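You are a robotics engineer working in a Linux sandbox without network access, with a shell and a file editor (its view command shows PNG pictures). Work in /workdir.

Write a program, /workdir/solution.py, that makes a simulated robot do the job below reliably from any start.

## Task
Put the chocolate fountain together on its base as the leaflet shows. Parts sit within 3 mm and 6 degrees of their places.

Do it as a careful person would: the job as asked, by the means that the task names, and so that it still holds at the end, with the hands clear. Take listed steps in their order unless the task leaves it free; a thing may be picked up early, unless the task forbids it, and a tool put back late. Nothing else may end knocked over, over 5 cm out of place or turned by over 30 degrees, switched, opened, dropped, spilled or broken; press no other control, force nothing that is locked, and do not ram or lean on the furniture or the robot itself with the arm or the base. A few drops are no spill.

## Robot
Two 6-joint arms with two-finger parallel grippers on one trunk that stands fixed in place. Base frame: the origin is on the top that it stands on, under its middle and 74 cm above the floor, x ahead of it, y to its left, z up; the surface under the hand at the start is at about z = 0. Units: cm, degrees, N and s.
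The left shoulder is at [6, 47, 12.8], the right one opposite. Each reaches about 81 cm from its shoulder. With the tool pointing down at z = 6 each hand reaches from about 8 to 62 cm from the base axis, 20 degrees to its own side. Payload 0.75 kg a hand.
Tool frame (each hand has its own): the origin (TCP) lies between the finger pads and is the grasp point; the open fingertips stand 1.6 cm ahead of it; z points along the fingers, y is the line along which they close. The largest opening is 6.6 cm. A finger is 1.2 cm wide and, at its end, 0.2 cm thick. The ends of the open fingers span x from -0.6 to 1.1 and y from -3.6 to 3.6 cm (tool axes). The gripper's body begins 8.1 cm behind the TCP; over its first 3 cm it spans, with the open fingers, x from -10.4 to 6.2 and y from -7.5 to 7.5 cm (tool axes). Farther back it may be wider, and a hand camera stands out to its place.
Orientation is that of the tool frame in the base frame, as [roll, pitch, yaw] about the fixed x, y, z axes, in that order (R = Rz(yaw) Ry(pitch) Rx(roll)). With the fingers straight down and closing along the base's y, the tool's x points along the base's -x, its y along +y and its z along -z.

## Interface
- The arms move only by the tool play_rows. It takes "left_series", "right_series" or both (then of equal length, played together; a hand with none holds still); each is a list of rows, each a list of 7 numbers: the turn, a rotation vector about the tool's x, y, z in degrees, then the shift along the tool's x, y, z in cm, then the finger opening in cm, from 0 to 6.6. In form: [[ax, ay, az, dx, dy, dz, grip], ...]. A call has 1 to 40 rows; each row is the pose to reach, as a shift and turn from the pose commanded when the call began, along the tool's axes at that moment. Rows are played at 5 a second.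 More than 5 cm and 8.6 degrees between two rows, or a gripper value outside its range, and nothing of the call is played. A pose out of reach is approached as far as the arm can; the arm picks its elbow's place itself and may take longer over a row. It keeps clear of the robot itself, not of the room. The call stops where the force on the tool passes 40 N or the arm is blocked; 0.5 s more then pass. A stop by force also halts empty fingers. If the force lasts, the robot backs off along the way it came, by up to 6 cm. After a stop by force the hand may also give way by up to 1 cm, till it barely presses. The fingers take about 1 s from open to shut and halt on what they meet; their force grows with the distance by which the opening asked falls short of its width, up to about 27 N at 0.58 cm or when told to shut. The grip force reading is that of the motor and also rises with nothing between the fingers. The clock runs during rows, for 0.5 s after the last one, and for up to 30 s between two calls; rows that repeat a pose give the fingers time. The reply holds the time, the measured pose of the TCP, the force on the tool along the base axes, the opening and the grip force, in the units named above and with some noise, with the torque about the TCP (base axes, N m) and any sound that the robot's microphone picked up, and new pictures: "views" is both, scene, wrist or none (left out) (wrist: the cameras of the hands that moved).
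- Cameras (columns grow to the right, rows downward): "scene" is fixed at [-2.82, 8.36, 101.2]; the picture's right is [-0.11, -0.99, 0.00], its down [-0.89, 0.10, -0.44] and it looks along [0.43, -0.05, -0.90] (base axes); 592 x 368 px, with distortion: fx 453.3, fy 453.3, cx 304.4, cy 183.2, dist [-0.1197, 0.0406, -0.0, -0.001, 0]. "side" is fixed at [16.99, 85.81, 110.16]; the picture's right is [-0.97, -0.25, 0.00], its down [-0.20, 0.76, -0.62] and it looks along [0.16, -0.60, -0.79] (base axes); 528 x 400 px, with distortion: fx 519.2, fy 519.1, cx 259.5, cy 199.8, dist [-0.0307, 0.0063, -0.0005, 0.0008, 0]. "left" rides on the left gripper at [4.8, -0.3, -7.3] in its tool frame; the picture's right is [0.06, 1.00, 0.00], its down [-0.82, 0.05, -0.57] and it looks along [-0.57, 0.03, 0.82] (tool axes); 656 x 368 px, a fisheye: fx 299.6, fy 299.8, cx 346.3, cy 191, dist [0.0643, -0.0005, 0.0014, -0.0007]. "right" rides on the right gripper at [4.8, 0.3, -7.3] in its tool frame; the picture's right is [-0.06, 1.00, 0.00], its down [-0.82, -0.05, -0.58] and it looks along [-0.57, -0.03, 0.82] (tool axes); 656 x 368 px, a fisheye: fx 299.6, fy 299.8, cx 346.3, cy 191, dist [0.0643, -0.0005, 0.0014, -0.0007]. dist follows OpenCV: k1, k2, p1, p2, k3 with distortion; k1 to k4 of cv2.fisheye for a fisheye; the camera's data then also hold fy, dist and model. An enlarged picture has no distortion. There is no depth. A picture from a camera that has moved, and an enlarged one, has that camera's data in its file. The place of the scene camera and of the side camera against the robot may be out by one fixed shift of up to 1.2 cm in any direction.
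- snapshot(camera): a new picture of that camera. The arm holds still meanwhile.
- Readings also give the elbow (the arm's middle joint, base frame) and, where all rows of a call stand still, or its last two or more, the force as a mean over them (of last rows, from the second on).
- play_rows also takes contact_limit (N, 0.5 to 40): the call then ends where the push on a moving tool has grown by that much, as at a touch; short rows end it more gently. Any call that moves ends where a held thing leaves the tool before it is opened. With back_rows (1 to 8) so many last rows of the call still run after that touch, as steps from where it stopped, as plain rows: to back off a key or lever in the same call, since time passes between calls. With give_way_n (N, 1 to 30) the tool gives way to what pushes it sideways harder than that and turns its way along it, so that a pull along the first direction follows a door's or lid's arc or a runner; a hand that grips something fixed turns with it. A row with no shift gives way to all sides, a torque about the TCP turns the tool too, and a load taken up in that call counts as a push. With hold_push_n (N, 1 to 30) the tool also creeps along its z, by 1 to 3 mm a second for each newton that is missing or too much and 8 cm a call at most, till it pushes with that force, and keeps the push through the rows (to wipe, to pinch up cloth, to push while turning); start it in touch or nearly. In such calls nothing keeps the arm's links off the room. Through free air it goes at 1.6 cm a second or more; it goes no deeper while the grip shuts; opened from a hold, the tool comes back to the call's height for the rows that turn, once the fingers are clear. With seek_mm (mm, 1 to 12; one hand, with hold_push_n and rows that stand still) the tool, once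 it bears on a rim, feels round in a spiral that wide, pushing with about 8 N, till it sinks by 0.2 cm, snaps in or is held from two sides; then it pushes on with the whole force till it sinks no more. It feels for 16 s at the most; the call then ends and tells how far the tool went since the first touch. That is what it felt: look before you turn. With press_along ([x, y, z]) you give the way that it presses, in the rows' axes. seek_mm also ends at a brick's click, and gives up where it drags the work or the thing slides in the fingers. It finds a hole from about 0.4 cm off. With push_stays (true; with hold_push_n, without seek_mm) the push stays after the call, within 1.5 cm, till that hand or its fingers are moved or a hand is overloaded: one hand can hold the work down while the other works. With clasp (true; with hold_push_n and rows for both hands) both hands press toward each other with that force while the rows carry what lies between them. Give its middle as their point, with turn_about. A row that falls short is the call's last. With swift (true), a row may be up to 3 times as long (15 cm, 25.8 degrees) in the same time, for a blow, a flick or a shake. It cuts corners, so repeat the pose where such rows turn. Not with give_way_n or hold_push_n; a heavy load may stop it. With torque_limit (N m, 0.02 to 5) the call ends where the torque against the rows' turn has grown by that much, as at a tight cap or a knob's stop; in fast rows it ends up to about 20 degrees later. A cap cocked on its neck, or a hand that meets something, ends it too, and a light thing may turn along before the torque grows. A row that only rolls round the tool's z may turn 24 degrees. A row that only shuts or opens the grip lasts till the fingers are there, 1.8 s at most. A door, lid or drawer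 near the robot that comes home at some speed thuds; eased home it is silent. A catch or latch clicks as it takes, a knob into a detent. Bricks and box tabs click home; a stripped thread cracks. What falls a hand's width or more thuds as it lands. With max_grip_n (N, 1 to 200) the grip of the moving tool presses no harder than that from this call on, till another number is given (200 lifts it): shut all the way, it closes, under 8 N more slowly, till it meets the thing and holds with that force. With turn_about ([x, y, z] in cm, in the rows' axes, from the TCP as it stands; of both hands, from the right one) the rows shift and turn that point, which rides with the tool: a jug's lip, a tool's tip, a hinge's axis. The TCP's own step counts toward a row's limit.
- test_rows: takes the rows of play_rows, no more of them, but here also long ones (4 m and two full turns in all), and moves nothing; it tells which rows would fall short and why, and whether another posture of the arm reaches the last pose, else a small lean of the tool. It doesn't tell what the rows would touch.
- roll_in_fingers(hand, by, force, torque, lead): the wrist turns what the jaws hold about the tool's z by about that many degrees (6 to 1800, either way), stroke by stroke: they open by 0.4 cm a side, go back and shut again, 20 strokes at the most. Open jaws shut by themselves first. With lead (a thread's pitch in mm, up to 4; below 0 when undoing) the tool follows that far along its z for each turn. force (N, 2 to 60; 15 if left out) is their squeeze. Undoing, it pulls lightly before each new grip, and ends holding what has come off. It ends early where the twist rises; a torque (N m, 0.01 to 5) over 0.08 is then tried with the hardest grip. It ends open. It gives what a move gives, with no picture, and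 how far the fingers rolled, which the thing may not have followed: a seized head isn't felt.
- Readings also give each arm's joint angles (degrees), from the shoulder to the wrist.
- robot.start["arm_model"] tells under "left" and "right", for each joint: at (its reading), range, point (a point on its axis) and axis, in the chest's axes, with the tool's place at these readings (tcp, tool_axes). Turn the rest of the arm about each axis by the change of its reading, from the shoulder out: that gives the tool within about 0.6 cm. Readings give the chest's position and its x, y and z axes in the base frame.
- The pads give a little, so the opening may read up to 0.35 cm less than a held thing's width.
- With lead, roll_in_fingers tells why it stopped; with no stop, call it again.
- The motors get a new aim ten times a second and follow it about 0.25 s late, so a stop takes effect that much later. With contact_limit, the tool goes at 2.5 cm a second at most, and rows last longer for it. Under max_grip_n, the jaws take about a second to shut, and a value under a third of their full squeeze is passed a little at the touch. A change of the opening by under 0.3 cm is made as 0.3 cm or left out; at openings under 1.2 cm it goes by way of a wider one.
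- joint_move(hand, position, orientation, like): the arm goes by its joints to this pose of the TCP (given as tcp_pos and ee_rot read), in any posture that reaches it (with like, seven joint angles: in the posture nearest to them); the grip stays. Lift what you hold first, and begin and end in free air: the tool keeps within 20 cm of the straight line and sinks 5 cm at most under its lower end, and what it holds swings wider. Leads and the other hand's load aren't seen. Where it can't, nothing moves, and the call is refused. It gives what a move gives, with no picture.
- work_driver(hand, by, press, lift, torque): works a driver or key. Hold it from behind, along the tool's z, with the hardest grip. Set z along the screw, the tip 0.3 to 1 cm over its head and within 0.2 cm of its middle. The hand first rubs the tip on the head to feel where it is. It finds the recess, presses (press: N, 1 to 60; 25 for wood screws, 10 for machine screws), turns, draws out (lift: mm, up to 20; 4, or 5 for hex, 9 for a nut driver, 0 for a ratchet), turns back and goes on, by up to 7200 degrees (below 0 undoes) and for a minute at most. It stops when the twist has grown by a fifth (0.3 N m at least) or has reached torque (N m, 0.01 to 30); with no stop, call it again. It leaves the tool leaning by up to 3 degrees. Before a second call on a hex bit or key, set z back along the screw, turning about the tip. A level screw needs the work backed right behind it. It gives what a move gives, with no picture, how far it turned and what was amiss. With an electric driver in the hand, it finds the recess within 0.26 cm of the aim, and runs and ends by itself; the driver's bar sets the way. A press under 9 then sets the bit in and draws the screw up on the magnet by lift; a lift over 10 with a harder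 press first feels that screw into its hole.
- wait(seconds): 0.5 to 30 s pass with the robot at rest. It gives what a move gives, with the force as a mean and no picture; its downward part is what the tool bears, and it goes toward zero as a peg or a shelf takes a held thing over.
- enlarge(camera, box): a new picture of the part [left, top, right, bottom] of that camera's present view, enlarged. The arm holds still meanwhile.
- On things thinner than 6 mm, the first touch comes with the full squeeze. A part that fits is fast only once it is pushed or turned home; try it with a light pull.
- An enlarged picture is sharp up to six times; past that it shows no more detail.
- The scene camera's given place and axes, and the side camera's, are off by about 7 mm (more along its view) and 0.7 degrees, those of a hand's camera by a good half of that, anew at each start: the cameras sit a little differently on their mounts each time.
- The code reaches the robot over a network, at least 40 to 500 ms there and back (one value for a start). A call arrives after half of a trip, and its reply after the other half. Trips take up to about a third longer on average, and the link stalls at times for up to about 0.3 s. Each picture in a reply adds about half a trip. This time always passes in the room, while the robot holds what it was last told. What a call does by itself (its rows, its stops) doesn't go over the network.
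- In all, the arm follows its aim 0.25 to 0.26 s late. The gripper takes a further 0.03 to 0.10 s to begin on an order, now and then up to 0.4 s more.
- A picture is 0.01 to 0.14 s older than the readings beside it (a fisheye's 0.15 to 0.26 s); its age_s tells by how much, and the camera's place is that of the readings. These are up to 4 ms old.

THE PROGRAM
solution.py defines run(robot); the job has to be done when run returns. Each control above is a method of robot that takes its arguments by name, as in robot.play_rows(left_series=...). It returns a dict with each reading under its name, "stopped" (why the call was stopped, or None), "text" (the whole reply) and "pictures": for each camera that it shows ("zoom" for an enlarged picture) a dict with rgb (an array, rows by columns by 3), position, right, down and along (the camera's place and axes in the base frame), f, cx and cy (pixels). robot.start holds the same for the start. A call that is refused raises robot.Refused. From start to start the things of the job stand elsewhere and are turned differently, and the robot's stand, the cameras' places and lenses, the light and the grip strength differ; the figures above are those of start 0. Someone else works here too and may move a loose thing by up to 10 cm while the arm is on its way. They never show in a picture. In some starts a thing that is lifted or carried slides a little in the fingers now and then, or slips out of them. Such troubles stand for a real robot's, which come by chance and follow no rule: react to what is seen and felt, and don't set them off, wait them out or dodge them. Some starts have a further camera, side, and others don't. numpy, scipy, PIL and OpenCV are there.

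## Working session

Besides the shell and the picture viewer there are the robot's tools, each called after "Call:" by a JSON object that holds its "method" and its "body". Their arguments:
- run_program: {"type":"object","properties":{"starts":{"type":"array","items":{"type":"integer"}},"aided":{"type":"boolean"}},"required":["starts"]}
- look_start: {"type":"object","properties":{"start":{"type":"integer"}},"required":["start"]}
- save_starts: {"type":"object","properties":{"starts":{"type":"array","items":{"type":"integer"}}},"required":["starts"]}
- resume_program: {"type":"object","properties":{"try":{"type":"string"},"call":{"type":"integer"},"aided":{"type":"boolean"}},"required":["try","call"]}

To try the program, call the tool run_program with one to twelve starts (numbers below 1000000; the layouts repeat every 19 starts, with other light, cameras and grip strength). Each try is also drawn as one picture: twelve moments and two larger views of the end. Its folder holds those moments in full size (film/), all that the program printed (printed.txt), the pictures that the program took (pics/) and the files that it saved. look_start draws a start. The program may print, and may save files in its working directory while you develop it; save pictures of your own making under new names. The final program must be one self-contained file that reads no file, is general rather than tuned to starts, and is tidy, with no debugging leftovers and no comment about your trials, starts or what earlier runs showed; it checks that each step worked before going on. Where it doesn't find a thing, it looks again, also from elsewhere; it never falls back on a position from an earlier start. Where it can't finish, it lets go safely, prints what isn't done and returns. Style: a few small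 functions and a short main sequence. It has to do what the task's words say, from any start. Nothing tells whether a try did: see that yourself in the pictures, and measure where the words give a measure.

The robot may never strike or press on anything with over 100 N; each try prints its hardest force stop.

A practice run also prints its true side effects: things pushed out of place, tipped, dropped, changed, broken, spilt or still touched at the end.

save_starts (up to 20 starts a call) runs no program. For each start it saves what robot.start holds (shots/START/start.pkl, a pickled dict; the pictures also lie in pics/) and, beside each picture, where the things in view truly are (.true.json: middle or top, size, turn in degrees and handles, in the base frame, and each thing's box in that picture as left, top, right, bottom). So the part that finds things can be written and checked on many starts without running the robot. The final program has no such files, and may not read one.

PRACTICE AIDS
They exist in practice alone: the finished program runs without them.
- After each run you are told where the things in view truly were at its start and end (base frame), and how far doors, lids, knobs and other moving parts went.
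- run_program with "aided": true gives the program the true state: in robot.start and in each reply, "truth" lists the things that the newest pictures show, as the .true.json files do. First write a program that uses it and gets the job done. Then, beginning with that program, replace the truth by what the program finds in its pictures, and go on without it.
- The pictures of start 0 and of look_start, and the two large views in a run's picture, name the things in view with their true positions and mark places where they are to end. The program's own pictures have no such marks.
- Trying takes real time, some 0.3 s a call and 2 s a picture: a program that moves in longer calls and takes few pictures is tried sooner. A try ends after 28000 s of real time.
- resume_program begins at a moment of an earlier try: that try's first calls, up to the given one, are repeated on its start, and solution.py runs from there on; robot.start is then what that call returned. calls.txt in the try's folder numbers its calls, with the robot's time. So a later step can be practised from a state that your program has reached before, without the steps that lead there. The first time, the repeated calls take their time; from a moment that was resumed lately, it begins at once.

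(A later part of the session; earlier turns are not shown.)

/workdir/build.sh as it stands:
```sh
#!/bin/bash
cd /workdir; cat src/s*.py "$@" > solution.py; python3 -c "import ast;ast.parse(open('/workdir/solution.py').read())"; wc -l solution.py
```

```bash
cd /workdir && cat src/s3_rig.py src/s4_paths.py
```

```text
# ---------------------------------------------------------------- the robot and what it knows

class Trouble(Exception):
    """A step did not work."""


class Rig:
    """The robot with a Kalman filter over its errors and the things' poses, in blocks of six numbers."""
    JOINTS = np.diag(np.array([1.2, 0.5, 0.7, 2.5, 2.0, 3.0]) ** 2)
    PLAY = np.diag(np.array([0.08, 0.1, 0.1, 0.25, 0.25, 0.25]) ** 2)
    FRICTION = np.array([0.15, 0.77, 0.34, 0.13, 0.13, 0.13])  # how far a moving joint trails its command

    def __init__(self, robot):
        self.robot, self.now = robot, dict(robot.start)
        self.arms = {hand: Arm(robot.start, hand) for hand in HANDS}
        self.grip = dict.fromkeys(HANDS, OPEN)
        self.lead = {hand: np.zeros(6) for hand in HANDS}  # each joint's command less its reading
        self.mounts = {hand: np.linalg.inv(self.read(hand)) for hand in HANDS}
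        spreads = dict.fromkeys(SHAPES, np.zeros((6, 6)))
        for camera in robot.start["pictures"]:
            spreads[camera + " camera"] = doubt(0.33, 0.3) if camera in HANDS else doubt(0.8, 0.6)
        for hand in HANDS:
            spreads[hand], spreads[hand + " play"] = self.JOINTS, self.PLAY
        self.at = {name: slice(6 * i, 6 * i + 6) for i, name in enumerate(spreads)}
        self.x, self.P = np.zeros(6 * len(spreads)), block_diag(*spreads.values())
        self.parent, self.anchor = {}, {}
        self.fast = set(HANDS)  # what can't shift on its parent
        self.fixed = [camera for camera in ("scene", "side") if camera in robot.start["pictures"]]
        self.counter = 100.0  # where the counter behind the table begins
        self.posts = [(pose(0), 6.0, 100.0)] + [(pose(arm.shoulder * [1, 1, 0]), 8.0, 20.0) for arm in self.arms.values()]
        self.slid = np.zeros(3)  # how far the robot has moved the base
        self.lost = np.array([32.0, 0, 0])  # where a missing thing was last
        self.phantoms = []  # where things seemed to be from afar, but were not
        self.failed = []  # the tool's poses in grasps that did not work

    def call(self, name, **arguments):
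        try:
            reply = getattr(self.robot, name)(**arguments)
        except self.robot.Refused as refusal:
            raise Trouble(f"the robot refused ({refusal})")
        self.now.update(reply)
        return reply

    def read(self, hand):
        axes = Rotation.from_euler("xyz", self.now[hand + "_ee_rot"], degrees=True).as_matrix()
        return pose(self.now[hand + "_tcp_pos"], axes)

    def joints(self, hand, x):
        """An arm's joint angles as read, and their errors."""
        angles = np.array(self.now[hand + "_joint angles"])[self.arms[hand].used]
        return angles, x[self.at[hand]] + x[self.at[hand + " play"]]

    def gap(self, hand):
        return self.now[hand + "_finger_gap"]

    # -- beliefs

    def where(self, name, x=None):
        """The true pose of a hand's tool or of a thing."""
        x = self.x if x is None else x
        if name in HANDS:
            (angles, errors), arm = self.joints(name, x), self.arms[name]
            return arm.reach(angles + errors)[0] @ np.linalg.inv(arm.reach(angles)[0]) @ self.read(name)
        if name is None:
            return np.eye(4)
        return self.where(self.parent[name], x) @ nudged(self.anchor[name], x[self.at[name]])

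    def frame(self, camera, x=None):
        """From true places to those in the camera's pictures."""
        x = self.x if x is None else x
        place = self.robot.start["pictures"][camera]["position"]
        place = apply(self.mounts[camera], place) if camera in HANDS else place
        error = np.linalg.inv(nudged(pose(place), x[self.at[camera + " camera"]]) @ pose(-place))
        return self.read(camera) @ error @ np.linalg.inv(self.where(camera, x)) if camera in HANDS else error

    def put(self, name, parent, T, spread):
        """Believe anew that a thing is at T, riding on its parent (a hand, a thing or None)."""
        anchor, block = np.linalg.inv(self.where(parent)) @ T, self.at[name]
        self.parent[name], self.anchor[name] = parent, anchor
        self.x[block], self.P[block], self.P[:, block] = 0, 0, 0
        self.loosen(name, spread)

    def loosen(self, name, spread):
        """Allow that a thing has moved on its parent by the spread, which is given in base axes."""
        axes = np.kron(np.eye(2), self.where(self.parent[name])[:3, :3])
        self.P[self.at[name], self.at[name]] += axes.T @ spread @ axes

    def forget(self, name):
        self.lost = self.where(name)[:3, 3]
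        del self.parent[name]

    def holder(self, name):
        return self.parent.get(name) if self.parent.get(name) in HANDS else None

    def held(self, hand):
        return [name for name, parent in self.parent.items() if parent == hand]

    def solids(self, but=()):
        """The shape and true pose of each thing that is known, of the fingers and of the counter."""
        shapes = {**{name: SHAPES[name] for name in self.parent}, **{hand: fingers(self.gap(hand)) for hand in HANDS}}
        solids = {name: (shape, self.where(name)) for name, shape in shapes.items() if name not in but}
        return dict(solids, counter=(SLAB, pose([self.counter, 0, 0])))

    def expect(self, camera, name):
        """Where a thing should be in the camera's pictures, and how that follows the filter's numbers."""
        T = self.frame(camera) @ self.where(name)
        used, H = [camera + " camera", camera, name], np.zeros((6, len(self.x)))
        while self.parent.get(used[-1]):
            used.append(self.parent[used[-1]])
        for block in {self.at[n].start for n in used + [f"{n} play" for n in used] if n in self.at}:
            for i in range(block, block + 6):
                x = self.x + 0.01 * (np.arange(len(self.x)) == i)
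                H[:, i] = offset(self.frame(camera, x) @ self.where(name, x), T) / 0.01
        return T, H

    def jolt(self, name):
        """How far a thing may have been shifted unnoticed, as a covariance."""
        T, parent = self.where(name), self.parent[name]
        screw = np.kron(np.eye(2), T[:3, :3]) @ SCREW * 0.4 * (name == "auger")
        spin = doubt(0, [0, 0, {"pin": 26, "auger": 15}.get(name, 0)], axes=T[:3, :3]) + np.outer(screw, screw)
        if parent in HANDS:
            tool = self.where(parent)
            return spin + doubt([0.7, 0.3, 0.7], [3, 8, 3], apply(tool, PAD) - T[:3, 3], tool[:3, :3])
        if parent is None:
            return spin + doubt([1.2, 1.2, 0.3 * (name != "base")], [4 * (name != "base")] * 2 + [0])
        return spin + doubt([0.15, 0.15, 0.8], [4, 4, 0]) * (name != "pin")

    def see(self, camera, picture, name, least=0.0):
        """Fit a thing in a picture and, if it is there or only jolted (with the least score), learn from that."""
        T, H = self.expect(camera, name)
        frame = self.frame(camera)
        solids = {n: (shape, frame @ S) for n, (shape, S) in self.solids().items()}
        shape, others = solids.pop(name)[0], list(solids.values())
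        ray = apply(T, shape.corners.mean(0)) - picture["position"]
        noise = doubt(0.015, [0.25, 0.25, 1.0], axes=T[:3, :3]) + block_diag(np.outer(ray, ray) * 0.006 ** 2, np.zeros((3, 3)))
        spread = H @ self.P @ H.T + noise
        found = recognise(picture, shape, T, spread, others)
        fits = evidence(found) > 1.2 and found.score > least and surprise(found.T, T, spread) < 30
        if name not in self.fast and not (fits and found.score > 0.68):
            slide = doubt([0, 0, 0.1 * shape.corners[:, 2].max() * bool(self.holder(name))], 0, axes=T[:3, :3])
            moved = recognise(picture, shape, T, spread + self.jolt(name) + slide, others)
            better = evidence(moved) > evidence(found) + 1 and moved.score > found.score + 0.05
            if evidence(moved) > 2.3 and moved.score > least and moved.count > 0.6 * found.count and (better or not fits):
                self.loosen(name, self.jolt(name) + slide)
                found, fits, spread = moved, True, H @ self.P @ H.T + noise
        if fits:
            self.learn(H, spread, offset(found.T, T), found.information)
        return fits

    def learn(self, H, spread, step, information):
        gain = self.P @ H.T
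        self.x += gain @ np.linalg.solve(spread, step)
        self.P -= gain @ np.linalg.solve(np.eye(6) + information @ spread, information) @ gain.T
        self.P = (self.P + self.P.T) / 2
        for name in self.parent:
            self.anchor[name], self.x[self.at[name]] = nudged(self.anchor[name], self.x[self.at[name]]), 0

    # -- pictures

    def picture(self, camera, points, margin=0.0):
        """An enlarged picture of these true places, or None if they are out of view."""
        points = np.vstack([points + way for way in np.r_[np.eye(3), -np.eye(3)] * margin])
        wide, frame = self.robot.start["pictures"][camera], self.frame(camera)
        if camera in HANDS:
            frame = np.linalg.inv(self.read(camera) @ self.mounts[camera]) @ frame
        size = np.array(wide["rgb"].shape[1::-1])
        pixels = project(wide, apply(frame, points))
        low, high = np.clip(pixels.min(0), 0, size), np.clip(pixels.max(0), 0, size)
        if (high - low).min() < 3:
            return None
        half = np.maximum(high - low, size / 6) / 2
        box = np.r_[np.maximum((low + high) / 2 - half, 0), np.minimum((low + high) / 2 + half, size)]
        return self.call("enlarge", camera=camera, box=box.round().astype(int).tolist())["pictures"]["zoom"]

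    def look(self, camera, names, points=None, least=0.0):
        """Look at the points, or else at the first of the things; tells which of the things are there."""
        H = self.expect(camera, names[0])[1]
        margin = 0.8 + 2.5 * np.sqrt(np.diag(H @ self.P @ H.T)[:3].mean())
        points = apply(self.where(names[0]), SHAPES[names[0]].corners) if points is None else points
        picture = self.picture(camera, points, margin)
        return [name for name in names if picture is not None and self.see(camera, picture, name, least)]

    # -- moves

    def play(self, hand, steps, **options):
        """Play steps of the tool, in its own axes; tells why they were stopped, if so."""
        before, gap = self.joints(hand, self.x)[0], self.gap(hand)
        rows = [[*map(float, step[3:]), *map(float, step[:3]), self.grip[hand]] for step in steps]
        reply = self.call("play_rows", **{hand + "_series": rows}, **options)
        stopped = reply["stopped"] or "out of reach" * ("out of reach" in reply["text"])
        moved = self.joints(hand, self.x)[0] - before
        sliding = 0.7 * np.minimum(abs(moved) / 0.3, 1)
        self.lead[hand] = (1 - sliding) * (self.lead[hand] - moved) + sliding * np.sign(moved) * self.FRICTION
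        if stopped or options or abs(moved).max() > 8:
            self.lead[hand] = self.FRICTION * np.clip(moved / 2, -1, 1) * (not stopped)
        kept, block = np.exp(-0.01 - abs(moved) / 15), self.at[hand + " play"]
        self.x[block] *= kept
        self.P[block] *= kept[:, None]
        self.P[:, block] *= kept
        self.P[block, block] += self.PLAY * (1 - kept ** 2)
        if stopped and "left the tool" in stopped:
            for name in self.held(hand):
                self.forget(name)
            raise Trouble("it slipped out of the fingers")
        if self.held(hand) and abs(self.gap(hand) - gap) > 0.25:
            raise Trouble("it slid in the fingers")
        return stopped

    def move(self, hand, goal, speed=3.0, relax=False):
        """Take the tool straight to a true pose, at about speed cm a row; relax drops any push it had."""
        arm, (angles, errors) = self.arms[hand], self.joints(hand, self.x)
        joints = angles + errors
        start = arm.reach(joints)[0]
        aim = start @ np.linalg.inv(self.where(hand)) @ goal
        for T in along(start, aim, 1 + int(abs(offset(aim, start)).max() / 8)):
            joints = arm.solve(T, joints)
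        way, lead = joints - errors - angles, self.lead[hand] * (not relax)
        extra = np.clip(way / 0.15, -1, 1) * np.maximum(self.FRICTION - np.sign(way) * lead, 0) + lead - self.lead[hand]
        end = arm.reach(angles + way + extra)[0] @ np.linalg.inv(arm.reach(joints)[0]) @ aim
        step = offset(np.linalg.inv(arm.reach(angles)[0]) @ end, np.eye(4))
        count = int(np.clip(np.ceil(max(np.linalg.norm(step[:3]) / speed, np.linalg.norm(step[3:]) / 5)), 1, 39))
        u = np.r_[1:count + 1, count] / count
        self.lead[hand] = self.lead[hand] + way + extra
        before = self.read(hand)
        if self.play(hand, np.outer(u - 0.04 * np.sin(2 * np.pi * u), step)):
            back = offset(np.linalg.inv(self.read(hand)) @ before, np.eye(4))
            self.play(hand, np.outer(np.arange(1, 6) / 5, back / max(1, *abs(back[:3]) / 4, *abs(back[3:]) / 15)))
            raise Trouble("the arm met something or came to its limit")

    def settle(self, hand, goal, near=0.08, tries=5):
        """Correct the tool's pose till it is near the goal, since the arm trails its command."""
        for _ in range(tries):
            miss = offset(goal, self.where(hand))
            if np.linalg.norm(miss[:3]) < near and np.linalg.norm(miss[3:]) < 0.8:
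                break
            self.move(hand, goal, speed=1.0)

    def set_grip(self, hand, opening):
        self.grip[hand] = opening
        self.play(hand, np.zeros((2, 6)))


# ---------------------------------------------------------------- ways through the room

BOARD = 1.0  # the height of the parts board's top


def other(hand):
    return HANDS[hand == "left"]


def fountain(rig):
    return [name for name, parent in rig.parent.items() if "base" in (name, parent)]


def backed(T, distance):
    return T @ pose(-UP * distance)


def drums(rig, but):
    """The pose, radius and height of a drum round each post and each known thing."""
    return rig.posts + [(rig.where(name), *SHAPES[name].corners.max(0)[[0, 2]]) for name in rig.parent if name not in but]


def clearance(points, drums):
    """How far each point is outside each drum."""
    gaps = []
    for T, radius, height in drums:
        x, y, z = ((points - T[:3, 3]) @ T[:3, :3]).T
        outside = np.array([np.hypot(x, y) - radius, np.maximum(z - height, -z)])
        gaps.append(np.hypot(*np.maximum(outside, 0)) + np.minimum(outside.max(0), 0))
    return np.array(gaps)


def hand_balls(opening):
    """Balls (x, y, z, radius) that fill a hand, in the tool frame."""
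    on_finger = HAND_BALLS[:, 2:3] > -7
    return HAND_BALLS + on_finger * np.sign(HAND_BALLS) * [0, (opening - OPEN) / 2, 0, 0]


class Room:
    """What an arm has to keep clear of: the table, the counter behind it, the things and the robot itself."""

    def __init__(self, rig, hand, but=(), opening=None, others=None):
        self.arm, self.balls = rig.arms[hand], hand_balls(opening or rig.gap(hand))
        for name in set(rig.held(hand)) - set(but):
            corners = apply(np.linalg.inv(rig.where(hand)) @ rig.where(name), SHAPES[name].corners)
            self.balls = np.r_[self.balls, np.c_[corners, np.zeros(len(corners))]]
        self.drums = drums(rig, [*but, *rig.held(hand)])
        self.counter, others = rig.counter, [rig.where(other(hand))] if others is None else others
        self.others = self.filled(rig.arms[other(hand)], HAND_BALLS, others)

    @staticmethod
    def filled(arm, balls, poses):
        return np.vstack([np.zeros((0, 4))] + [np.r_[np.c_[apply(T, balls[:, :3]), balls[:, 3]], arm.links(T)] for T in poses])

    def crowding(self, poses, margin=2.5):
        """How near the arm comes to anything at these poses: 0 if clear by the margin, over 1 if it touches."""
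        balls = self.filled(self.arm, self.balls, poses)
        points, sizes = balls[:, :3], balls[:, 3]
        above = points[:, 2] - sizes - BOARD
        gaps = [np.where(sizes > 1, above * margin, above + 0.7 * margin),
                self.counter + np.interp(points[:, 2], (7, 10, 16, 56), (1.2, 0, 0, 20)) - points[:, 0] - sizes,
                (cdist(points, self.others[:, :3]) - self.others[:, 3] - margin).min(1, initial=99) - sizes,
                *(clearance(points, self.drums) - sizes)]
        return np.sum(np.maximum(1 - np.min(gaps, 1) / margin, 0) ** 2)


def raised(arm, T, height):
    """T lifted to this height, and drawn in as far as the arm needs to reach that."""
    if height <= T[2, 3]:
        return T
    T = shifted(T, UP * (height - T[2, 3]))
    way = arm.posture(T)[0]
    return shifted(T, -unit(way * [1, 1, 0]) * 1.2 * max(np.linalg.norm(way) - 57.5, 0))


def travel(rig, hand, goal, speed=3.0):
    """Go to a pose by the lowest way that is clear, rolling the long way round where the wrist needs that."""
    room, arm, start = Room(rig, hand), rig.arms[hand], rig.where(hand)

    def legs(route):
        return [(a, b) for a, b in zip([start, *route], route) if abs(offset(b, a)).max() > 0.3]

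    def cost(route):
        poses = [T for a, b in legs(route) for T in along(a, b, 1 + int(abs(offset(b, a)).max() / 3))] or [goal]
        detour = sum(np.linalg.norm(offset(b, a)[:3]) for a, b in legs(route)) + 3 * max(T[2, 3] for T in poses)
        return 4 * room.crowding(poses, 3.0) + max(map(arm.strain, poses)) + 0.005 * detour

    def route(out, low, high, long_way):
        a, b = raised(arm, out, low), raised(arm, goal, high)
        return [out, a, along(a, b, 2)[0] @ spun(180) if long_way else a, b, goal]

    exits = [start, backed(start, 7)][:1 + (room.crowding([start]) > 0.1)]
    wound = max(map(arm.strain, along(start, goal, 40))) > max(arm.strain(start), arm.strain(goal)) + 2
    routes = [route(out, low, high, long_way) for out, low, long_way in product(exits, range(0, 43, 3), {False, wound}) for high in {0, low}]
    for _, stop in legs(min(routes, key=cost)):
        rig.move(hand, stop, speed)


def park(rig, hand):
    """Take a hand out of the way and out of the cameras' view."""
    side = np.sign(rig.arms[hand].shoulder[1])
    goal = pose(rig.arms[hand].shoulder + [20, 10 * side, 15], turn(UP * 27 * side) @ leaning(0))
    if abs(offset(goal, rig.where(hand))).max() > 5:
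        travel(rig, hand, goal, 3.8)


def watch(rig, hand, focus, bearing, lean=28, distance=27, others=None):
    """Bring a hand's camera to a free view of the focus, looking along the bearing if it can."""
    room, solids = Room(rig, hand, others=others), list(rig.solids(but=(*HANDS, *fountain(rig))).values())
    eye = apply(rig.mounts[hand], rig.robot.start["pictures"][hand]["position"])

    def viewpoint(change):
        axes = turn(UP * (bearing + change[0])) @ leaning(lean + change[1])
        return pose(focus - axes @ (eye + (distance + change[2]) * (turn([0, -24, 0]) @ UP)), axes)

    def cost(change):
        T = viewpoint(change)
        blocked = hidden(focus + rings([(2.5, -1), (2.5, 1)], 4), apply(T, eye), solids).mean()
        return 4 * room.crowding([T], 4.0) + 2 * rig.arms[hand].strain(T) + 3 * blocked + np.abs(change) @ [0.008, 0.02, 0.04]

    travel(rig, hand, viewpoint(min(product(range(-180, 180, 15), (-10, 0, 10), (0, 4, 8, 13)), key=cost)), 3.8)
```

```bash
cd /workdir && cat src/s5_search.py; cat dev/debug.py
```

```text
# ---------------------------------------------------------------- finding things

SPOTS = np.array(list(product((12, 32, 52), range(-50, 51, 20), [0.0])))  # the middles of the table's patches
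BEHIND = np.arange(10, 24, 0.3)  # how far behind the base the counter may begin
# From the most to the least striking thing: the tilts at which it can rest, the usual one first.
TILTS = {"base": (0,), "large": (0, 180), "medium": (0, 180), "small": (0, 180), "tube": (0, 180, 6, 93),
         "crown": (0, 180, 18, 70), "auger": (0, 90), "guide": (0, 180, 28, 90)}


def resting(name, tilts):
    """Poses in which a thing rests on the board, with its middle over the origin."""
    poses = []
    for tilt in tilts:
        for yaw in range(0, 360, 360 if tilt % 180 == 0 else 45 if tilt < 45 else 15):
            axes = turn(UP * yaw) @ turn([0, tilt, 0])
            corners = SHAPES[name].corners @ axes.T
            poses.append(pose(UP * BOARD - [*corners.mean(0)[:2], corners[:, 2].min()], axes))
    return poses


def rest_doubt(name, T):
    """How far from a resting pose a thing may be: it can stand on the board's edge or beside it."""
    if name == "base":
        return doubt([1, 1, 0.1], [0.2, 0.2, 0.01])
    radius, _, height = SHAPES[name].corners.max(0)
    tilt, middle = min(20 / radius, 50 / height), T[:3, :3] @ UP * height / 2
    return doubt([1, 1, 0.5], tilt, middle) + doubt(0, [0, 0, 60 * (name == "auger")], axes=T[:3, :3])


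def plausible(rig, name, T, camera):
    """Whether a thing could be at T: before the counter, clear of the known things, and no phantom."""
    middle = apply(T, SHAPES[name].corners.mean(0))
    for known in rig.parent:
        x, y, z = apply(np.linalg.inv(rig.where(known)), middle)
        radius, _, height = SHAPES[known].corners.max(0)
        if np.hypot(x, y) < radius + 0.5 and -1 < z < height + 8:
            return False
    phantom = camera in rig.fixed and any(np.linalg.norm(middle - place) < 2 for place in rig.phantoms)
    counter = min(rig.counter, rig.where("base")[0, 3] + BEHIND[-1]) if "base" in rig.parent else rig.counter
    return middle[0] < counter + 1 and not phantom


def dismiss(rig, name):
    """Forget where a thing seemed to be, and don't take it to be there again when looking from afar."""
    rig.phantoms.append(apply(rig.where(name), SHAPES[name].corners.mean(0)))
    rig.forget(name)


def best_match(rig, name, camera, views, poses, slack):
    """The fit and the resting pose that match best in any view; each view is a spot and its picture."""
    shape, frame, found = SHAPES[name], rig.frame(camera), []
    others = [(shape, frame @ S) for shape, S in rig.solids().values()]
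    for spot, picture in views:
        picture = reduced(picture, spot, 36)
        count = int(np.ceil(8 * slack / np.linalg.norm(spot - picture["position"])))
        cells = np.array(list(product(*[(np.arange(count) * 2 + 1) / count - 1] * 2, [0]))) * slack + spot
        trials = [frame @ shifted(T, cell) for T in poses for cell in cells]
        grid = max(slack / 30, 0.12)
        found += [(*peak, picture) for peak in peaks(picture, shape, trials, frame[:3, :2].T, slack / count, grid, others[-1:])]
    found = [f for f in sorted(found, key=lambda f: -f[0])[:200] if plausible(rig, name, np.linalg.inv(frame) @ f[1], camera)]
    fits = [(fit(picture, shape, T, T, rest_doubt(name, T) + doubt(0.8, 0.5), others), np.linalg.inv(frame) @ T)
            for _, T, picture in found[:12]]
    return max(fits, key=lambda f: evidence(f[0]), default=(Fit(None, None, 0, 0), None))


def find(rig, name, camera, views):
    """Seek a thing in the views, then make sure of it and of how it rests in a closer picture."""
    for tilts in dict.fromkeys([TILTS[name][:2], TILTS[name]]):
        found, T = best_match(rig, name, camera, views, resting(name, tilts), 10.5)
        if found.score < 0.36:
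            continue
        rough = np.linalg.inv(rig.frame(camera)) @ found.T
        corners = apply(rough, SHAPES[name].corners)
        spot, picture = corners.mean(0) * [1, 1, 0], rig.picture(camera, corners, 2.5)
        poses = resting(name, TILTS[name]) + [shifted(rough, -spot)] * (camera in HANDS and name != "base")
        found, T = best_match(rig, name, camera, [(spot, picture)] * bool(picture), poses, 2.5)
        if found.score > 0.5:
            rig.put(name, None, T, rest_doubt(name, T))
            if rig.see(camera, picture, name):
                return True
            rig.forget(name)
    return False


def search(rig, cameras, spots):
    """Seek the missing things with these cameras, on the table's patches round the spots."""
    for camera in cameras:
        missing = [name for name in TILTS if name not in rig.parent]
        if missing:
            views = [(spot, rig.picture(camera, spot + rings([(14, 0), (14, 10)], 4, np.pi / 4), 3)) for spot in spots]
            for name in missing:
                find(rig, name, camera, [view for view in views if view[1]])


def seek_on_fountain(rig, name):
    """Seek a lost part on the fountain's axis, on its seat or caught at a gate."""
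    part, onto = PARTS[name], rig.where(PARTS[name].onto)
    hand, focus = HANDS[int(onto[1, 3] < 0)], apply(onto, UP * (part.seat + 2))
    watch(rig, hand, focus, heading(focus - rig.arms[hand].shoulder))
    for height in (part.seat, *part.gates):
        rig.put(name, "base", onto @ pose(UP * height), doubt([0.1, 0.1, 0.3], [3, 3, 60 * (name == "auger")]))
        if rig.look(hand, [name], least=0.52):
            return
    rig.forget(name)


def seek(rig, name):
    """Seek what is missing from afar; if the part or the base still is, go closer with the hands' cameras."""
    spots = sorted(SPOTS, key=lambda spot: np.linalg.norm(spot - rig.lost))
    search(rig, rig.fixed, spots)
    if name not in rig.parent and "pin" in rig.parent:
        seek_on_fountain(rig, name)
    for spot in spots:
        if {"base", name} <= set(rig.parent):
            return
        hand = HANDS[int(spot[1] < 0)]
        with suppress(Trouble):
            park(rig, other(hand))
            watch(rig, hand, spot, heading(spot - rig.arms[hand].shoulder), 0, 38)
            search(rig, [hand], [spot])
    rig.phantoms.clear()
    raise Trouble("it can't be found")


# ================================================================ development log
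import pickle as _pk, time as _tm, traceback as _tb, inspect as _in
_NAMES={'base':'chocolate fountain base','auger':'fountain auger','tube':'fountain tube','large':'large fountain tier','medium':'medium fountain tier','small':'small fountain tier','guide':'auger guide','crown':'fountain crown'}
_LOG=[]; _TRUTH={}; _RIG=[]; _N=[0]; _PICS=[]
def _stack():
    f=_in.currentframe().f_back; out=[]
    while f is not None:
        n=f.f_code.co_name
        if n=='run' and out: break
        if not n.startswith(('_','<')) and n not in('call','play'): out.append(n)
        f=f.f_back
    return '/'.join(out[::-1])
def _state(rig):
    return {n:rig.where(n) for n in list(rig.parent)+list(HANDS)}
_call=Rig.call
def _call2(self,name,**kw):
    if not _RIG: _RIG.append(self)
    if _N[0]>2500: raise RuntimeError('too many calls')
    r=_call(self,name,**kw); _N[0]+=1
    for t in r.get('truth') or []: _TRUTH[t['name']]=t
    e={k:v for k,v in self.now.items() if k not in('pictures','arm_model','truth')}
    e.update(kind='call',n=_N[0],call=name,args=kw,stack=_stack(),truth=r.get('truth'),state=_state(self),parent=dict(self.parent),cpu=_tm.process_time(),lead={h:v.copy() for h,v in self.lead.items()},x=self.x.copy())
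    for k,p in (r.get('pictures') or {}).items(): _keep(p); e['pic']=p['_id']
    _LOG.append(e); return r
Rig.call=_call2
def _keep(p):
    if '_id' not in p:
        p['_id']=len(_PICS); q={k:v for k,v in p.items() if isinstance(k,str) and k not in('rgb','gradients','half')}; q['jpg']=cv2.imencode('.jpg',p['rgb'][...,::-1],[1,97,cv2.IMWRITE_JPEG_SAMPLING_FACTOR,cv2.IMWRITE_JPEG_SAMPLING_FACTOR_444])[1]; _PICS.append(q)
_see=Rig.see; _locate=recognise; _LAST=[]; _DEPTH=[0]
def recognise(picture,shape,T,spread,others=()):
    _DEPTH[0]+=1; f=_locate(picture,shape,T,spread,others); _DEPTH[0]-=1
    if not _DEPTH[0]: _LAST.append((T,spread,tuple(f)))
    return f
def _see2(self,camera,picture,name,*a,**k):
    _keep(picture); fr=self.frame(camera); solids={n:fr@S for n,S in _state(self).items()}; del _LAST[:]
    lo=[]; self.loosen=lambda *a: (lo.append(1),Rig.loosen(self,*a))
    ok=_see(self,camera,picture,name,*a,**k); del self.loosen; u=_LAST[-1 if lo else 0]
    _LOG.append(dict(kind='see',n=_N[0],camera=camera,name=name,pic=picture['_id'],T=u[0],spread=u[1],fit=u[2],ok=ok,jolted=bool(lo),scores=[l[2][2] for l in _LAST],solids=solids,gaps={h:self.gap(h) for h in HANDS},stack=_stack(),state=_state(self),x=self.x.copy(),sd=np.sqrt(np.abs(np.diag(self.P)))))
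    return ok
Rig.see=_see2
_bm=best_match
def best_match(rig,name,camera,views,poses,*a,**k):
    f,T=_bm(rig,name,camera,views,poses,*a,**k)
    _LOG.append(dict(kind='match',n=_N[0],camera=camera,name=name,views=[(v[0],v[1]['_id']) for v in views],poses=len(poses),fit=tuple(f),T=T,frame=rig.frame(camera),state=_state(rig)))
    return f,T
_print=print
def print(*a):
    _LOG.append(dict(kind='say',n=_N[0],text=' '.join(map(str,a)))); _print(_N[0],*a)
_run=run
def run(robot):
    for t in robot.start.get('truth') or []: _TRUTH[t['name']]=t
    try: _run(robot)
    except Exception: print(_tb.format_exc()[-700:])
    finally:
        _pk.dump(dict(start={k:v for k,v in robot.start.items() if k!='pictures'},cams={c:{k:v for k,v in p.items() if k!='rgb'} for c,p in robot.start['pictures'].items()},log=_LOG,pics=_PICS,at=_RIG[0].at if _RIG else None),open('log.pkl','wb'))
        print('calls',_N[0],'pics',len(_PICS),'cpu',round(_tm.process_time()),'clock',_RIG[0].now['clock'] if _RIG else 0)
```

```bash
cd /workdir && cat src/s6_job.py
```

```text
# ---------------------------------------------------------------- choosing a grasp

BEARINGS = range(0, 360, 15)
RIM_OPENING = 2.6
Plan = namedtuple("Plan", "cost hand grip lean bearing effort")  # effort is the cost of the grasp itself


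def grasp(grip, lean, bearing):
    """The tool's pose on a part, in the part's frame."""
    axes = turn(UP * bearing) @ leaning(lean)
    return pose(UP * grip[0] - axes @ PAD, axes)


def opening(name):
    return min(PARTS[name].grips[0][1] + 2.2, OPEN)


def on_axis(rig, name):
    """A part's pose on the thing that it goes onto."""
    return np.linalg.inv(rig.where(PARTS[name].onto)) @ rig.where(name)


def threaded(rig, name):
    x, y, z = on_axis(rig, name)[:3, 3]
    return bool(np.hypot(x, y) < 1.0 and z < PARTS[name].over - 1)


def seated(rig, name):
    T = on_axis(rig, name)
    return threaded(rig, name) and abs(T[2, 3] - PARTS[name].seat) < 0.3 and between(T[:3, 2], UP) < 6


def reaching_cost(rig, room, G):
    """How hard it is to get the tool to G and away again; poses like those that have failed count as hard."""
    poses = [G, backed(G, 5), backed(G, 10), shifted(G, UP * 3)]
    failed = sum(3 * np.exp(-surprise(G, F, doubt(4, 25))) for F in rig.failed)
    return sum(map(room.arm.strain, poses)) / 2 + 3 * room.crowding(poses) + 2 * G[2, 1] ** 2 + failed


def placing_cost(rig, room, name, hold):
    poses = [rig.where(PARTS[name].onto) @ pose(UP * height) @ hold for height in (PARTS[name].over, PARTS[name].seat)]
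    away = backed(poses[1], 7)
    return sum(map(room.arm.strain, poses)) + room.arm.strain(away) / 3 + 2 * room.crowding([*poses, away])


def placing_costs(rig, name):
    """The cost of putting a part on the fountain, by hand, grip and lean."""
    rooms, grip = {hand: Room(rig, hand, [name, *fountain(rig)], others=[]) for hand in HANDS}, PARTS[name].grips[0]
    return {(hand, grip, lean): 0.01 * lean + min(placing_cost(rig, room, name, grasp(grip, lean, b)) for b in BEARINGS)
            for hand, room in rooms.items() for lean in range(PARTS[name].lean, 76, 5)}


def grasps(rig, name, T, onward):
    """The plans to take a part at T, given the onward cost by hand, grip and lean."""
    but = [name] + fountain(rig) * threaded(rig, name)
    rooms = {hand: Room(rig, hand, but, opening(name), others=[]) for hand in HANDS}
    level, found = 0.55 if abs(T[2, 2]) > 0.7 else 0.28, []
    bearings = [b for b in BEARINGS if abs((T @ spun(b))[2, 1]) < level]
    for (hand, grip, lean), bearing in product(onward, bearings):
        G = T @ grasp(grip, lean, bearing)
        if G[2, 2] < -0.2:
            effort = reaching_cost(rig, rooms[hand], G)
            found.append(Plan(effort + onward[hand, grip, lean], hand, grip, lean, bearing, effort))
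    return found or [Plan(np.inf, *next(iter(onward)), 0, np.inf)]


def rests(rig, name):
    """The best free poses in which a part could be set down, each with the cost of going on from there."""
    tilts = [tilt for tilt in TILTS[name] if 60 < tilt < 100 or tilt == 0 and name != "auger"]
    spots = [rig.where("base")[:3, 3] * [1, 1, 0] + [x, y, 0] for x in (-2, -9, -16) for y in range(-32, 33, 8)]
    poses, onward = [shifted(T, spot) for T in resting(name, tilts)[::3] for spot in spots], placing_costs(rig, name)
    things, (radius, _, height) = drums(rig, [name]), SHAPES[name].corners.max(0)
    free = [T for T in poses if clearance(apply(T, np.outer(np.linspace(0, height, 6), UP)), things).min() > radius + 2]
    return sorted(((min(grasps(rig, name, T, onward)).cost + 2 * (T[2, 2] < 0.9), T) for T in free), key=lambda rest: rest[0])[:50]


def plan_grasp(rig, name):
    """The easiest grasp, if need be by way of setting the part down and taking it anew."""
    T, grips = rig.where(name), PARTS[name].grips
    plans = grasps(rig, name, T, placing_costs(rig, name))
    if min(plans).cost > 3.5:
        choices = {(hand, grip, lean): 0.7 * (grip != grips[0]) for hand, grip, lean in product(HANDS, grips, range(-170, 181, 10))
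                   if grip[2] <= abs(lean) <= grip[3]}
        easiest = {plan[1:4]: choices[plan[1:4]] + 1.5 for plan in sorted(grasps(rig, name, T, choices))[:40]}
        onward = dict.fromkeys(easiest, np.inf)
        for cost, rest in rests(rig, name):
            for plan in grasps(rig, name, rest, easiest):
                onward[plan[1:4]] = min(cost + plan.cost, onward[plan[1:4]])
        plans += grasps(rig, name, T, onward)
    return min(plans)


# ---------------------------------------------------------------- moving the base

def check_base(rig, *cameras):
    """Make sure where the base stands, since it may have been moved."""
    if not any(rig.look(camera, ["base"]) for camera in (*cameras, *rig.fixed)):
        rig.loosen("base", doubt([5, 5, 0], 0))
        any(rig.look(camera, ["base"]) for camera in rig.fixed)
        raise Trouble("the base is not where it was")


def slide_base(rig, shift):
    """Draw the base along the board by the bowl's rim."""
    def on_rim(spin):
        axes = turn(UP * heading(-shift)) @ leaning(25) @ turn(UP * spin)
        return pose(rig.where("base")[:3, 3] + 8.2 * unit(shift) + 7.1 * UP - axes @ PAD, axes)

    def cost(choice):
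        room, G = Room(rig, choice[0], fountain(rig), RIM_OPENING, others=[]), on_rim(choice[1])
        return reaching_cost(rig, room, G) + reaching_cost(rig, room, shifted(G, shift))

    hand, spin = min(product(HANDS, (90, -90)), key=cost)
    park(rig, other(hand))
    rig.grip[hand] = RIM_OPENING
    travel(rig, hand, backed(on_rim(spin), 9))
    for distance in (4, 0):
        check_base(rig, hand)
        rig.settle(hand, backed(on_rim(spin), distance), near=0.2)
    rig.set_grip(hand, 0.0)
    before, start = rig.where("base"), rig.where(hand)
    if rig.gap(hand) > 0.2:
        with suppress(Trouble):
            rig.move(hand, shifted(start, shift), speed=0.4)
    rig.anchor["base"] = shifted(before, offset(rig.where(hand), start)[:3] * [1, 1, 0])
    rig.loosen("base", doubt([0.8, 0.8, 0], 0))
    with suppress(Trouble):
        let_go(rig, hand, RIM_OPENING)
        check_base(rig, hand)
    rig.slid += offset(rig.where("base"), before)[:3]


def make_room(rig, name):
    """Slide the base away from a part that it bars, if there is a free way; tells whether it did."""
    base, part = rig.where("base")[:3, 3], rig.where(name)[:3, 3]
    shifts = [np.array([0, y, 0]) - rig.slid for y in (-14, -10, -6, 6, 10, 14)]
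    shifts = [shift for shift in shifts if np.linalg.norm(base + shift - part) > np.linalg.norm(base - part) + 2
              and all(np.linalg.norm(base + u * shift - T[:3, 3]) > 7.5 + radius
                      for T, radius, _ in drums(rig, fountain(rig)) for u in (0.3, 0.6, 1))]
    if not shifts or np.linalg.norm(base - part) > 20:
        return False
    slide_base(rig, max(shifts, key=lambda shift: np.linalg.norm(base + shift - part)))
    return True


# ---------------------------------------------------------------- picking up and setting down

def confirm(rig, hand, name):
    """Look at a held part with that hand's camera, and more widely if it is not clearly there."""
    if not rig.look(hand, [name], least=0.47):
        rig.loosen(name, 4 * rig.jolt(name))
        if not rig.look(hand, [name]):
            raise Trouble("it is not where it should be")


def approach(rig, hand, name, hold):
    """Bring the open fingers round a part, looking on the way; tells whether it stayed as planned for."""
    planned = rig.where(name)
    park(rig, other(hand))
    rig.grip[hand] = opening(name)
    travel(rig, hand, backed(planned @ hold, 10))
    for distance in (7.5, 4, 0.8):
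        if not rig.look(hand, [name]):
            dismiss(rig, name)
            rig.move(hand, backed(rig.where(hand), 9 - distance), speed=1.5)
            raise Trouble("it is not where it was seen")
        if surprise(rig.where(name), planned, doubt(1.8, 15)) > 1:
            return False
        rig.move(hand, backed(rig.where(name) @ hold, distance), speed=1.2)
    rig.settle(hand, rig.where(name) @ hold, near=0.12, tries=8)
    return True


def pick(rig, name):
    """Take a part and lift it a little."""
    for _ in range(5):
        _, hand, grip, lean, bearing, effort = plan_grasp(rig, name)
        if effort > 5.5 and make_room(rig, name):
            continue
        if effort > 11:
            dismiss(rig, name)
            raise Trouble("no hand can get at it")
        rig.failed.append(rig.where(name) @ grasp(grip, lean, bearing))
        if approach(rig, hand, name, grasp(grip, lean, bearing)):
            break
        rig.failed.pop()
    else:
        raise Trouble("it does not stay where it is")
    rig.set_grip(hand, 0.0)
    if not -0.45 < rig.gap(hand) - grip[1] < 0.15:
        raise Trouble("the fingers did not close on it properly")
    rig.failed.pop()
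    rig.phantoms.clear()
    if name == "auger" and rig.where(name)[2, 2] > 0.9 and not threaded(rig, name):
        rig.posts.append((rig.where(name), 0.5, 1.4))  # the peg that it stands on
    rig.put(name, hand, rig.where(name), np.zeros((6, 6)))
    rig.loosen(name, 0.06 * rig.jolt(name))
    if not threaded(rig, name):
        rig.move(hand, shifted(rig.where(hand), UP * 3), speed=0.6, relax=True)
    confirm(rig, hand, name)


def lower(rig, hand, goal, done, step):
    """Go down in steps, each to goal(step), till done() or till something bears the load; tells whether done."""
    behind = 0.0
    while not done():
        before = rig.where(hand)[2, 3]
        rig.move(hand, goal(step), speed=step)
        behind = max(0.9 * behind + step - (before - rig.where(hand)[2, 3]), 0.0)
        if behind > 0.45 + 0.6 * step or rig.now[hand + "_wrist_force"][2] > 14:
            return False
    return True


def let_go(rig, hand, opening):
    """Ease off any push, open the fingers and draw the hand back."""
    rig.move(hand, rig.where(hand), relax=True)
    rig.set_grip(hand, opening)
    rig.move(hand, backed(rig.where(hand), 9), speed=1.5)


def release(rig, hand, name, parent):
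    rig.put(name, parent, rig.where(name), doubt(0.2, 2.0))
    let_go(rig, hand, opening(name))


def set_down(rig, name):
    """Put a held part on the board, where and how it can be taken well."""
    hand = rig.holder(name)
    park(rig, other(hand))
    room, now = Room(rig, hand, opening=opening(name)), rig.where(hand)
    hold = np.linalg.inv(rig.where(name)) @ now
    goals = [(cost, T @ spun(angle) @ hold) for cost, T in rests(rig, name) for angle in BEARINGS]
    _, goal = min(((cost + reaching_cost(rig, room, G) + 0.003 * swing(G, now), G) for cost, G in goals if G[2, 2] < 0),
                  key=lambda option: option[0], default=(0, now))
    rig.failed.append(goal)
    travel(rig, hand, shifted(goal, UP * 2), speed=2.0)
    rig.settle(hand, shifted(goal, UP * 1.2), near=0.2)
    lower(rig, hand, lambda down: shifted(goal, UP * (rig.where(hand)[2, 3] - goal[2, 3] - down)),
          lambda: rig.where(hand)[2, 3] < goal[2, 3] - 1.2 or rig.now[hand + "_wrist_force"][2] > 7, 0.3)
    rig.failed.pop()
    release(rig, hand, name, None)


# ---------------------------------------------------------------- putting on

def check_auger(rig, *cameras):
    """Make sure that the auger, which is easily knocked over, still stands on its pin."""
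    rig.loosen("auger", doubt(0.02, [2, 2, 3]))
    if not (any(rig.look(camera, ["auger"], least=0.4) for camera in (*cameras, *rig.fixed)) and seated(rig, "auger")):
        rig.fast.remove("auger")
        rig.forget("auger")
        raise Trouble("the auger has come off its seat")


class Placing:
    """A held part on its way down the fountain's axis."""

    def __init__(self, rig, name):
        hand = rig.holder(name)
        self.rig, self.hand, self.name, self.part = rig, hand, name, PARTS[name]
        room, onto = Room(rig, hand, fountain(rig) + [name], others=[]), rig.where(self.part.onto)

        def cost(angle):
            hold = spun(angle) @ self.hold()
            return placing_cost(rig, room, name, hold) + swing(onto @ hold, rig.where(hand)) * (0.05 if threaded(rig, name) else 0.002)

        self.angle = min(range(0, 360, 90) if name == "auger" else BEARINGS, key=cost)
        lean = np.degrees(np.arctan2(-self.hold()[2, 0], -self.hold()[2, 2]))
        height, width = self.part.grips[0][:2]
        gripped_right = abs(apply(self.hold(), PAD)[2] - height) < 2 and abs(rig.gap(hand) + 0.12 - width) < 0.33
        self.possible = gripped_right and self.part.lean - 10 < lean < 85 and cost(self.angle) < 6

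    def hold(self):
        return np.linalg.inv(self.rig.where(self.name)) @ self.rig.where(self.hand)

    def height(self):
        return on_axis(self.rig, self.name)[2, 3]

    def goal(self, height):
        """The tool's pose that has the part on the axis at this height."""
        return self.rig.where(self.part.onto) @ pose(UP * height) @ spun(self.angle) @ self.hold()

    def look(self):
        """Look with both hands' cameras; tells how far that changed the belief about the part's foot."""
        rig, before = self.rig, on_axis(self.rig, self.name)
        rig.loosen(self.name, 0.01 * rig.jolt(self.name))
        points = apply(rig.where(self.name), rings([(max(SHAPES[self.name].corners[:, 0].max(), 3.0), z) for z in (-2, 4)]))
        names = list(dict.fromkeys([self.name, self.part.onto, "base"]))
        seen = rig.look(other(self.hand), names, points) + rig.look(self.hand, names, points)
        if self.name not in seen:
            confirm(rig, self.hand, self.name)
        if not set(seen) - {self.name}:
            check_base(rig, other(self.hand))
        if self.name == "tube" and self.height() > 15:
            check_auger(rig, other(self.hand), self.hand)
        return np.linalg.norm(offset(on_axis(rig, self.name), before)[:3])

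    def line_up(self, height):
        for _ in range(3):
            self.rig.settle(self.hand, self.goal(height), near=0.12, tries=3)
            if self.look() < 0.12:
                break

    def lower(self, height, step=0.3):
        return lower(self.rig, self.hand, lambda down: self.goal(self.height() - down), lambda: self.height() < height, step)

    def feel(self):
        """Let the part feel its way past the edge that it bears on."""
        self.rig.move(self.hand, self.rig.where(self.hand), relax=True)
        down = -self.rig.where(self.hand)[2, :3]
        self.rig.play(self.hand, np.zeros((2, 6)), hold_push_n=5, seek_mm=4, press_along=down.tolist())

    def pass_gate(self, gate):
        for _ in range(3):
            if self.height() < gate - 0.4:
                return
            self.lower(gate + 1.5, step=0.7)
            if self.height() > gate - 0.2:
                self.line_up(gate + 0.6)
            if not self.lower(gate - 0.5):
                self.feel()
            self.look()
        if self.height() > gate - 0.4:
            raise Trouble("it does not go on")

    def seat(self):
        for _ in range(3):
            self.lower(self.part.seat + 0.8, step=0.6)
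            self.lower(self.part.seat - 1)
            self.look()
            if self.height() < self.part.seat + 0.25:
                return
            self.feel()
        raise Trouble("it does not go home")


def place(rig, name):
    """Put a held part on the fountain, with the other hand's camera watching."""
    part, hand, placing = PARTS[name], rig.holder(name), Placing(rig, name)
    if not threaded(rig, name):
        above = placing.goal(part.over)
        travel(rig, hand, raised(rig.arms[hand], above, above[2, 3] + 2.5), speed=2.0)
        rig.loosen(name, 0.06 * rig.jolt(name))
    check_base(rig, hand)
    focus = apply(rig.where(part.onto), UP * ((part.gates[0] + part.gates[-1]) / 2 + 0.5))
    watch(rig, other(hand), focus, heading(-rig.where(hand)[:3, 2]), others=[rig.where(hand), placing.goal(part.seat)])
    placing.look()
    if not threaded(rig, name):
        placing.line_up(part.over)
    for gate in part.gates:
        placing.pass_gate(gate)
    placing.seat()
    release(rig, hand, name, "base")
    if name not in rig.look(other(hand), [name, part.onto]) + rig.look(hand, [name, part.onto]):
        rig.forget(name)
        raise Trouble("it is not to be seen on its seat")


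# ---------------------------------------------------------------- the job

def calibrate(rig):
    """Learn the arms' errors from views of the base, how its square pin is turned and where the counter begins."""
    rig.put("pin", "base", rig.where("base") @ pose(UP * 5), doubt(0.01, [0.1, 0.1, 26]))
    scores = []

    def match_ledge(camera):
        picture, frame = rig.call("snapshot", camera=camera)["pictures"][camera], rig.frame(camera)
        places = [rig.where("base")[:3, 3] + [x, 0, -BOARD] for x in BEHIND]
        scores.append([scan(picture, LEDGE, frame @ pose(place), np.zeros((1, 3)), 0.6)[0] for place in places])

    rig.counter = rig.where("base")[0, 3] + 13
    for hand in HANDS:
        focus = apply(rig.where("base"), UP * 6)
        outward = heading(focus - rig.arms[hand].shoulder)
        for bearing, lean in ((1.65, 25), (0.35, 25), (1, 12)):
            watch(rig, hand, focus, outward * bearing, lean)
            rig.look(hand, ["base"])
            match_ledge(hand)
        rig.look(hand, ["base", "pin"], focus + rings([(2.5, -1), (2.5, 0.5)]))
        park(rig, hand)
    match_ledge("scene")
    rig.counter = rig.where("base")[0, 3] + BEHIND[np.argmax(np.sum(scores, 0))]


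def take_stock(rig, name):
    """With the hands out of the way, check where the loose things are, and seek those that are not there."""
    for hand in HANDS:
        park(rig, hand)
    if "pin" not in rig.parent:
        for tall in ("auger", "tube"):
            seek(rig, tall)
        calibrate(rig)
    for thing in [thing for thing, parent in rig.parent.items() if parent is None]:
        rig.loosen(thing, 0.003 * rig.jolt(thing))
        if thing == "base":
            check_base(rig)
        elif rig.where(thing)[0, 3] > rig.counter + 2 or not any(rig.look(camera, [thing]) for camera in rig.fixed):
            rig.forget(thing)
    seek(rig, name)


def recover(rig, name, keep):
    """After a trouble, keep the part if that is wanted and it is still held well, else leave the hands empty."""
    hand = rig.holder(name)
    if hand and rig.gap(hand) > 0.4:
        if threaded(rig, name):
            rig.move(hand, shifted(rig.where(hand), UP * (PARTS[name].over - on_axis(rig, name)[2, 3])), 0.6, relax=True)
        with suppress(Trouble):
            confirm(rig, hand, name)
            if keep:
                return
        set_down(rig, name)
        return
    if hand:
        rig.forget(name)
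    for hand in HANDS:
        if rig.grip[hand] == 0 and not rig.held(hand):
            let_go(rig, hand, opening(name))


def empty_hands(rig, but=None):
    for name in PARTS:
        if rig.holder(name) and name != but:
            set_down(rig, name)


def advance(rig, name):
    """Take the next steps with a part: find and take it, then put it on, or set it down for a better grasp."""
    empty_hands(rig, but=name)
    if not rig.holder(name):
        take_stock(rig, name)
        if seated(rig, name):
            return
        pick(rig, name)
    if Placing(rig, name).possible:
        place(rig, name)
    else:
        set_down(rig, name)


def unmounted(rig):
    return [name for name in PARTS if name not in rig.fast]


def assemble(rig):
    """Put the parts on in their order, starting over with a part after a trouble."""
    attempts = dict.fromkeys(PARTS, 0)
    while unmounted(rig) and max(attempts.values()) < 14:
        name = unmounted(rig)[0]
        attempts[name] += 1
        try:
            advance(rig, name)
            if seated(rig, name):
                rig.fast.add(name)
                attempts[name] = 0
        except Trouble as trouble:
            print(f"Trouble with the {name}: {trouble}.")
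            with suppress(Trouble):
                recover(rig, name, keep=attempts[name] % 3)


def tidy_up(rig):
    """Leave nothing in the hands, the base where it stood and the hands clear."""
    for _ in range(3):
        with suppress(Trouble):
            empty_hands(rig)
            if np.linalg.norm(rig.slid) > 2:
                slide_base(rig, -rig.slid)
    for hand in HANDS:
        with suppress(Trouble):
            park(rig, hand)


def run(robot):
    rig = Rig(robot)
    for hand in HANDS:
        rig.see(hand, dict(robot.start["pictures"][hand]), hand)
    assemble(rig)
    tidy_up(rig)
    print("Not put on: " + ", ".join(unmounted(rig)) if unmounted(rig) else "The fountain is assembled.")
```

```bash
cd /workdir && ./build.sh dev/debug.py && df -h . | tail -1 && ls runs | head -50 | tr '\n' ' '
```

```text
1550 solution.py
/dev/vda        252G  7.4G   74G  10% /
016_start10 016_start11 016_start18 016_start29 016_start5 016_start9 017_start18 017_start20 017_start22 017_start24 017_start25 017_start26 018_start19 018_start28 018_start30 018_start31 018_start32 018_start34 018_start35 018_start36 019_start19 019_start30 019_start37 019_start39 019_start40 019_start41 020_start19 020_start41 020_start42 020_start43 020_start44 020_start45 
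```

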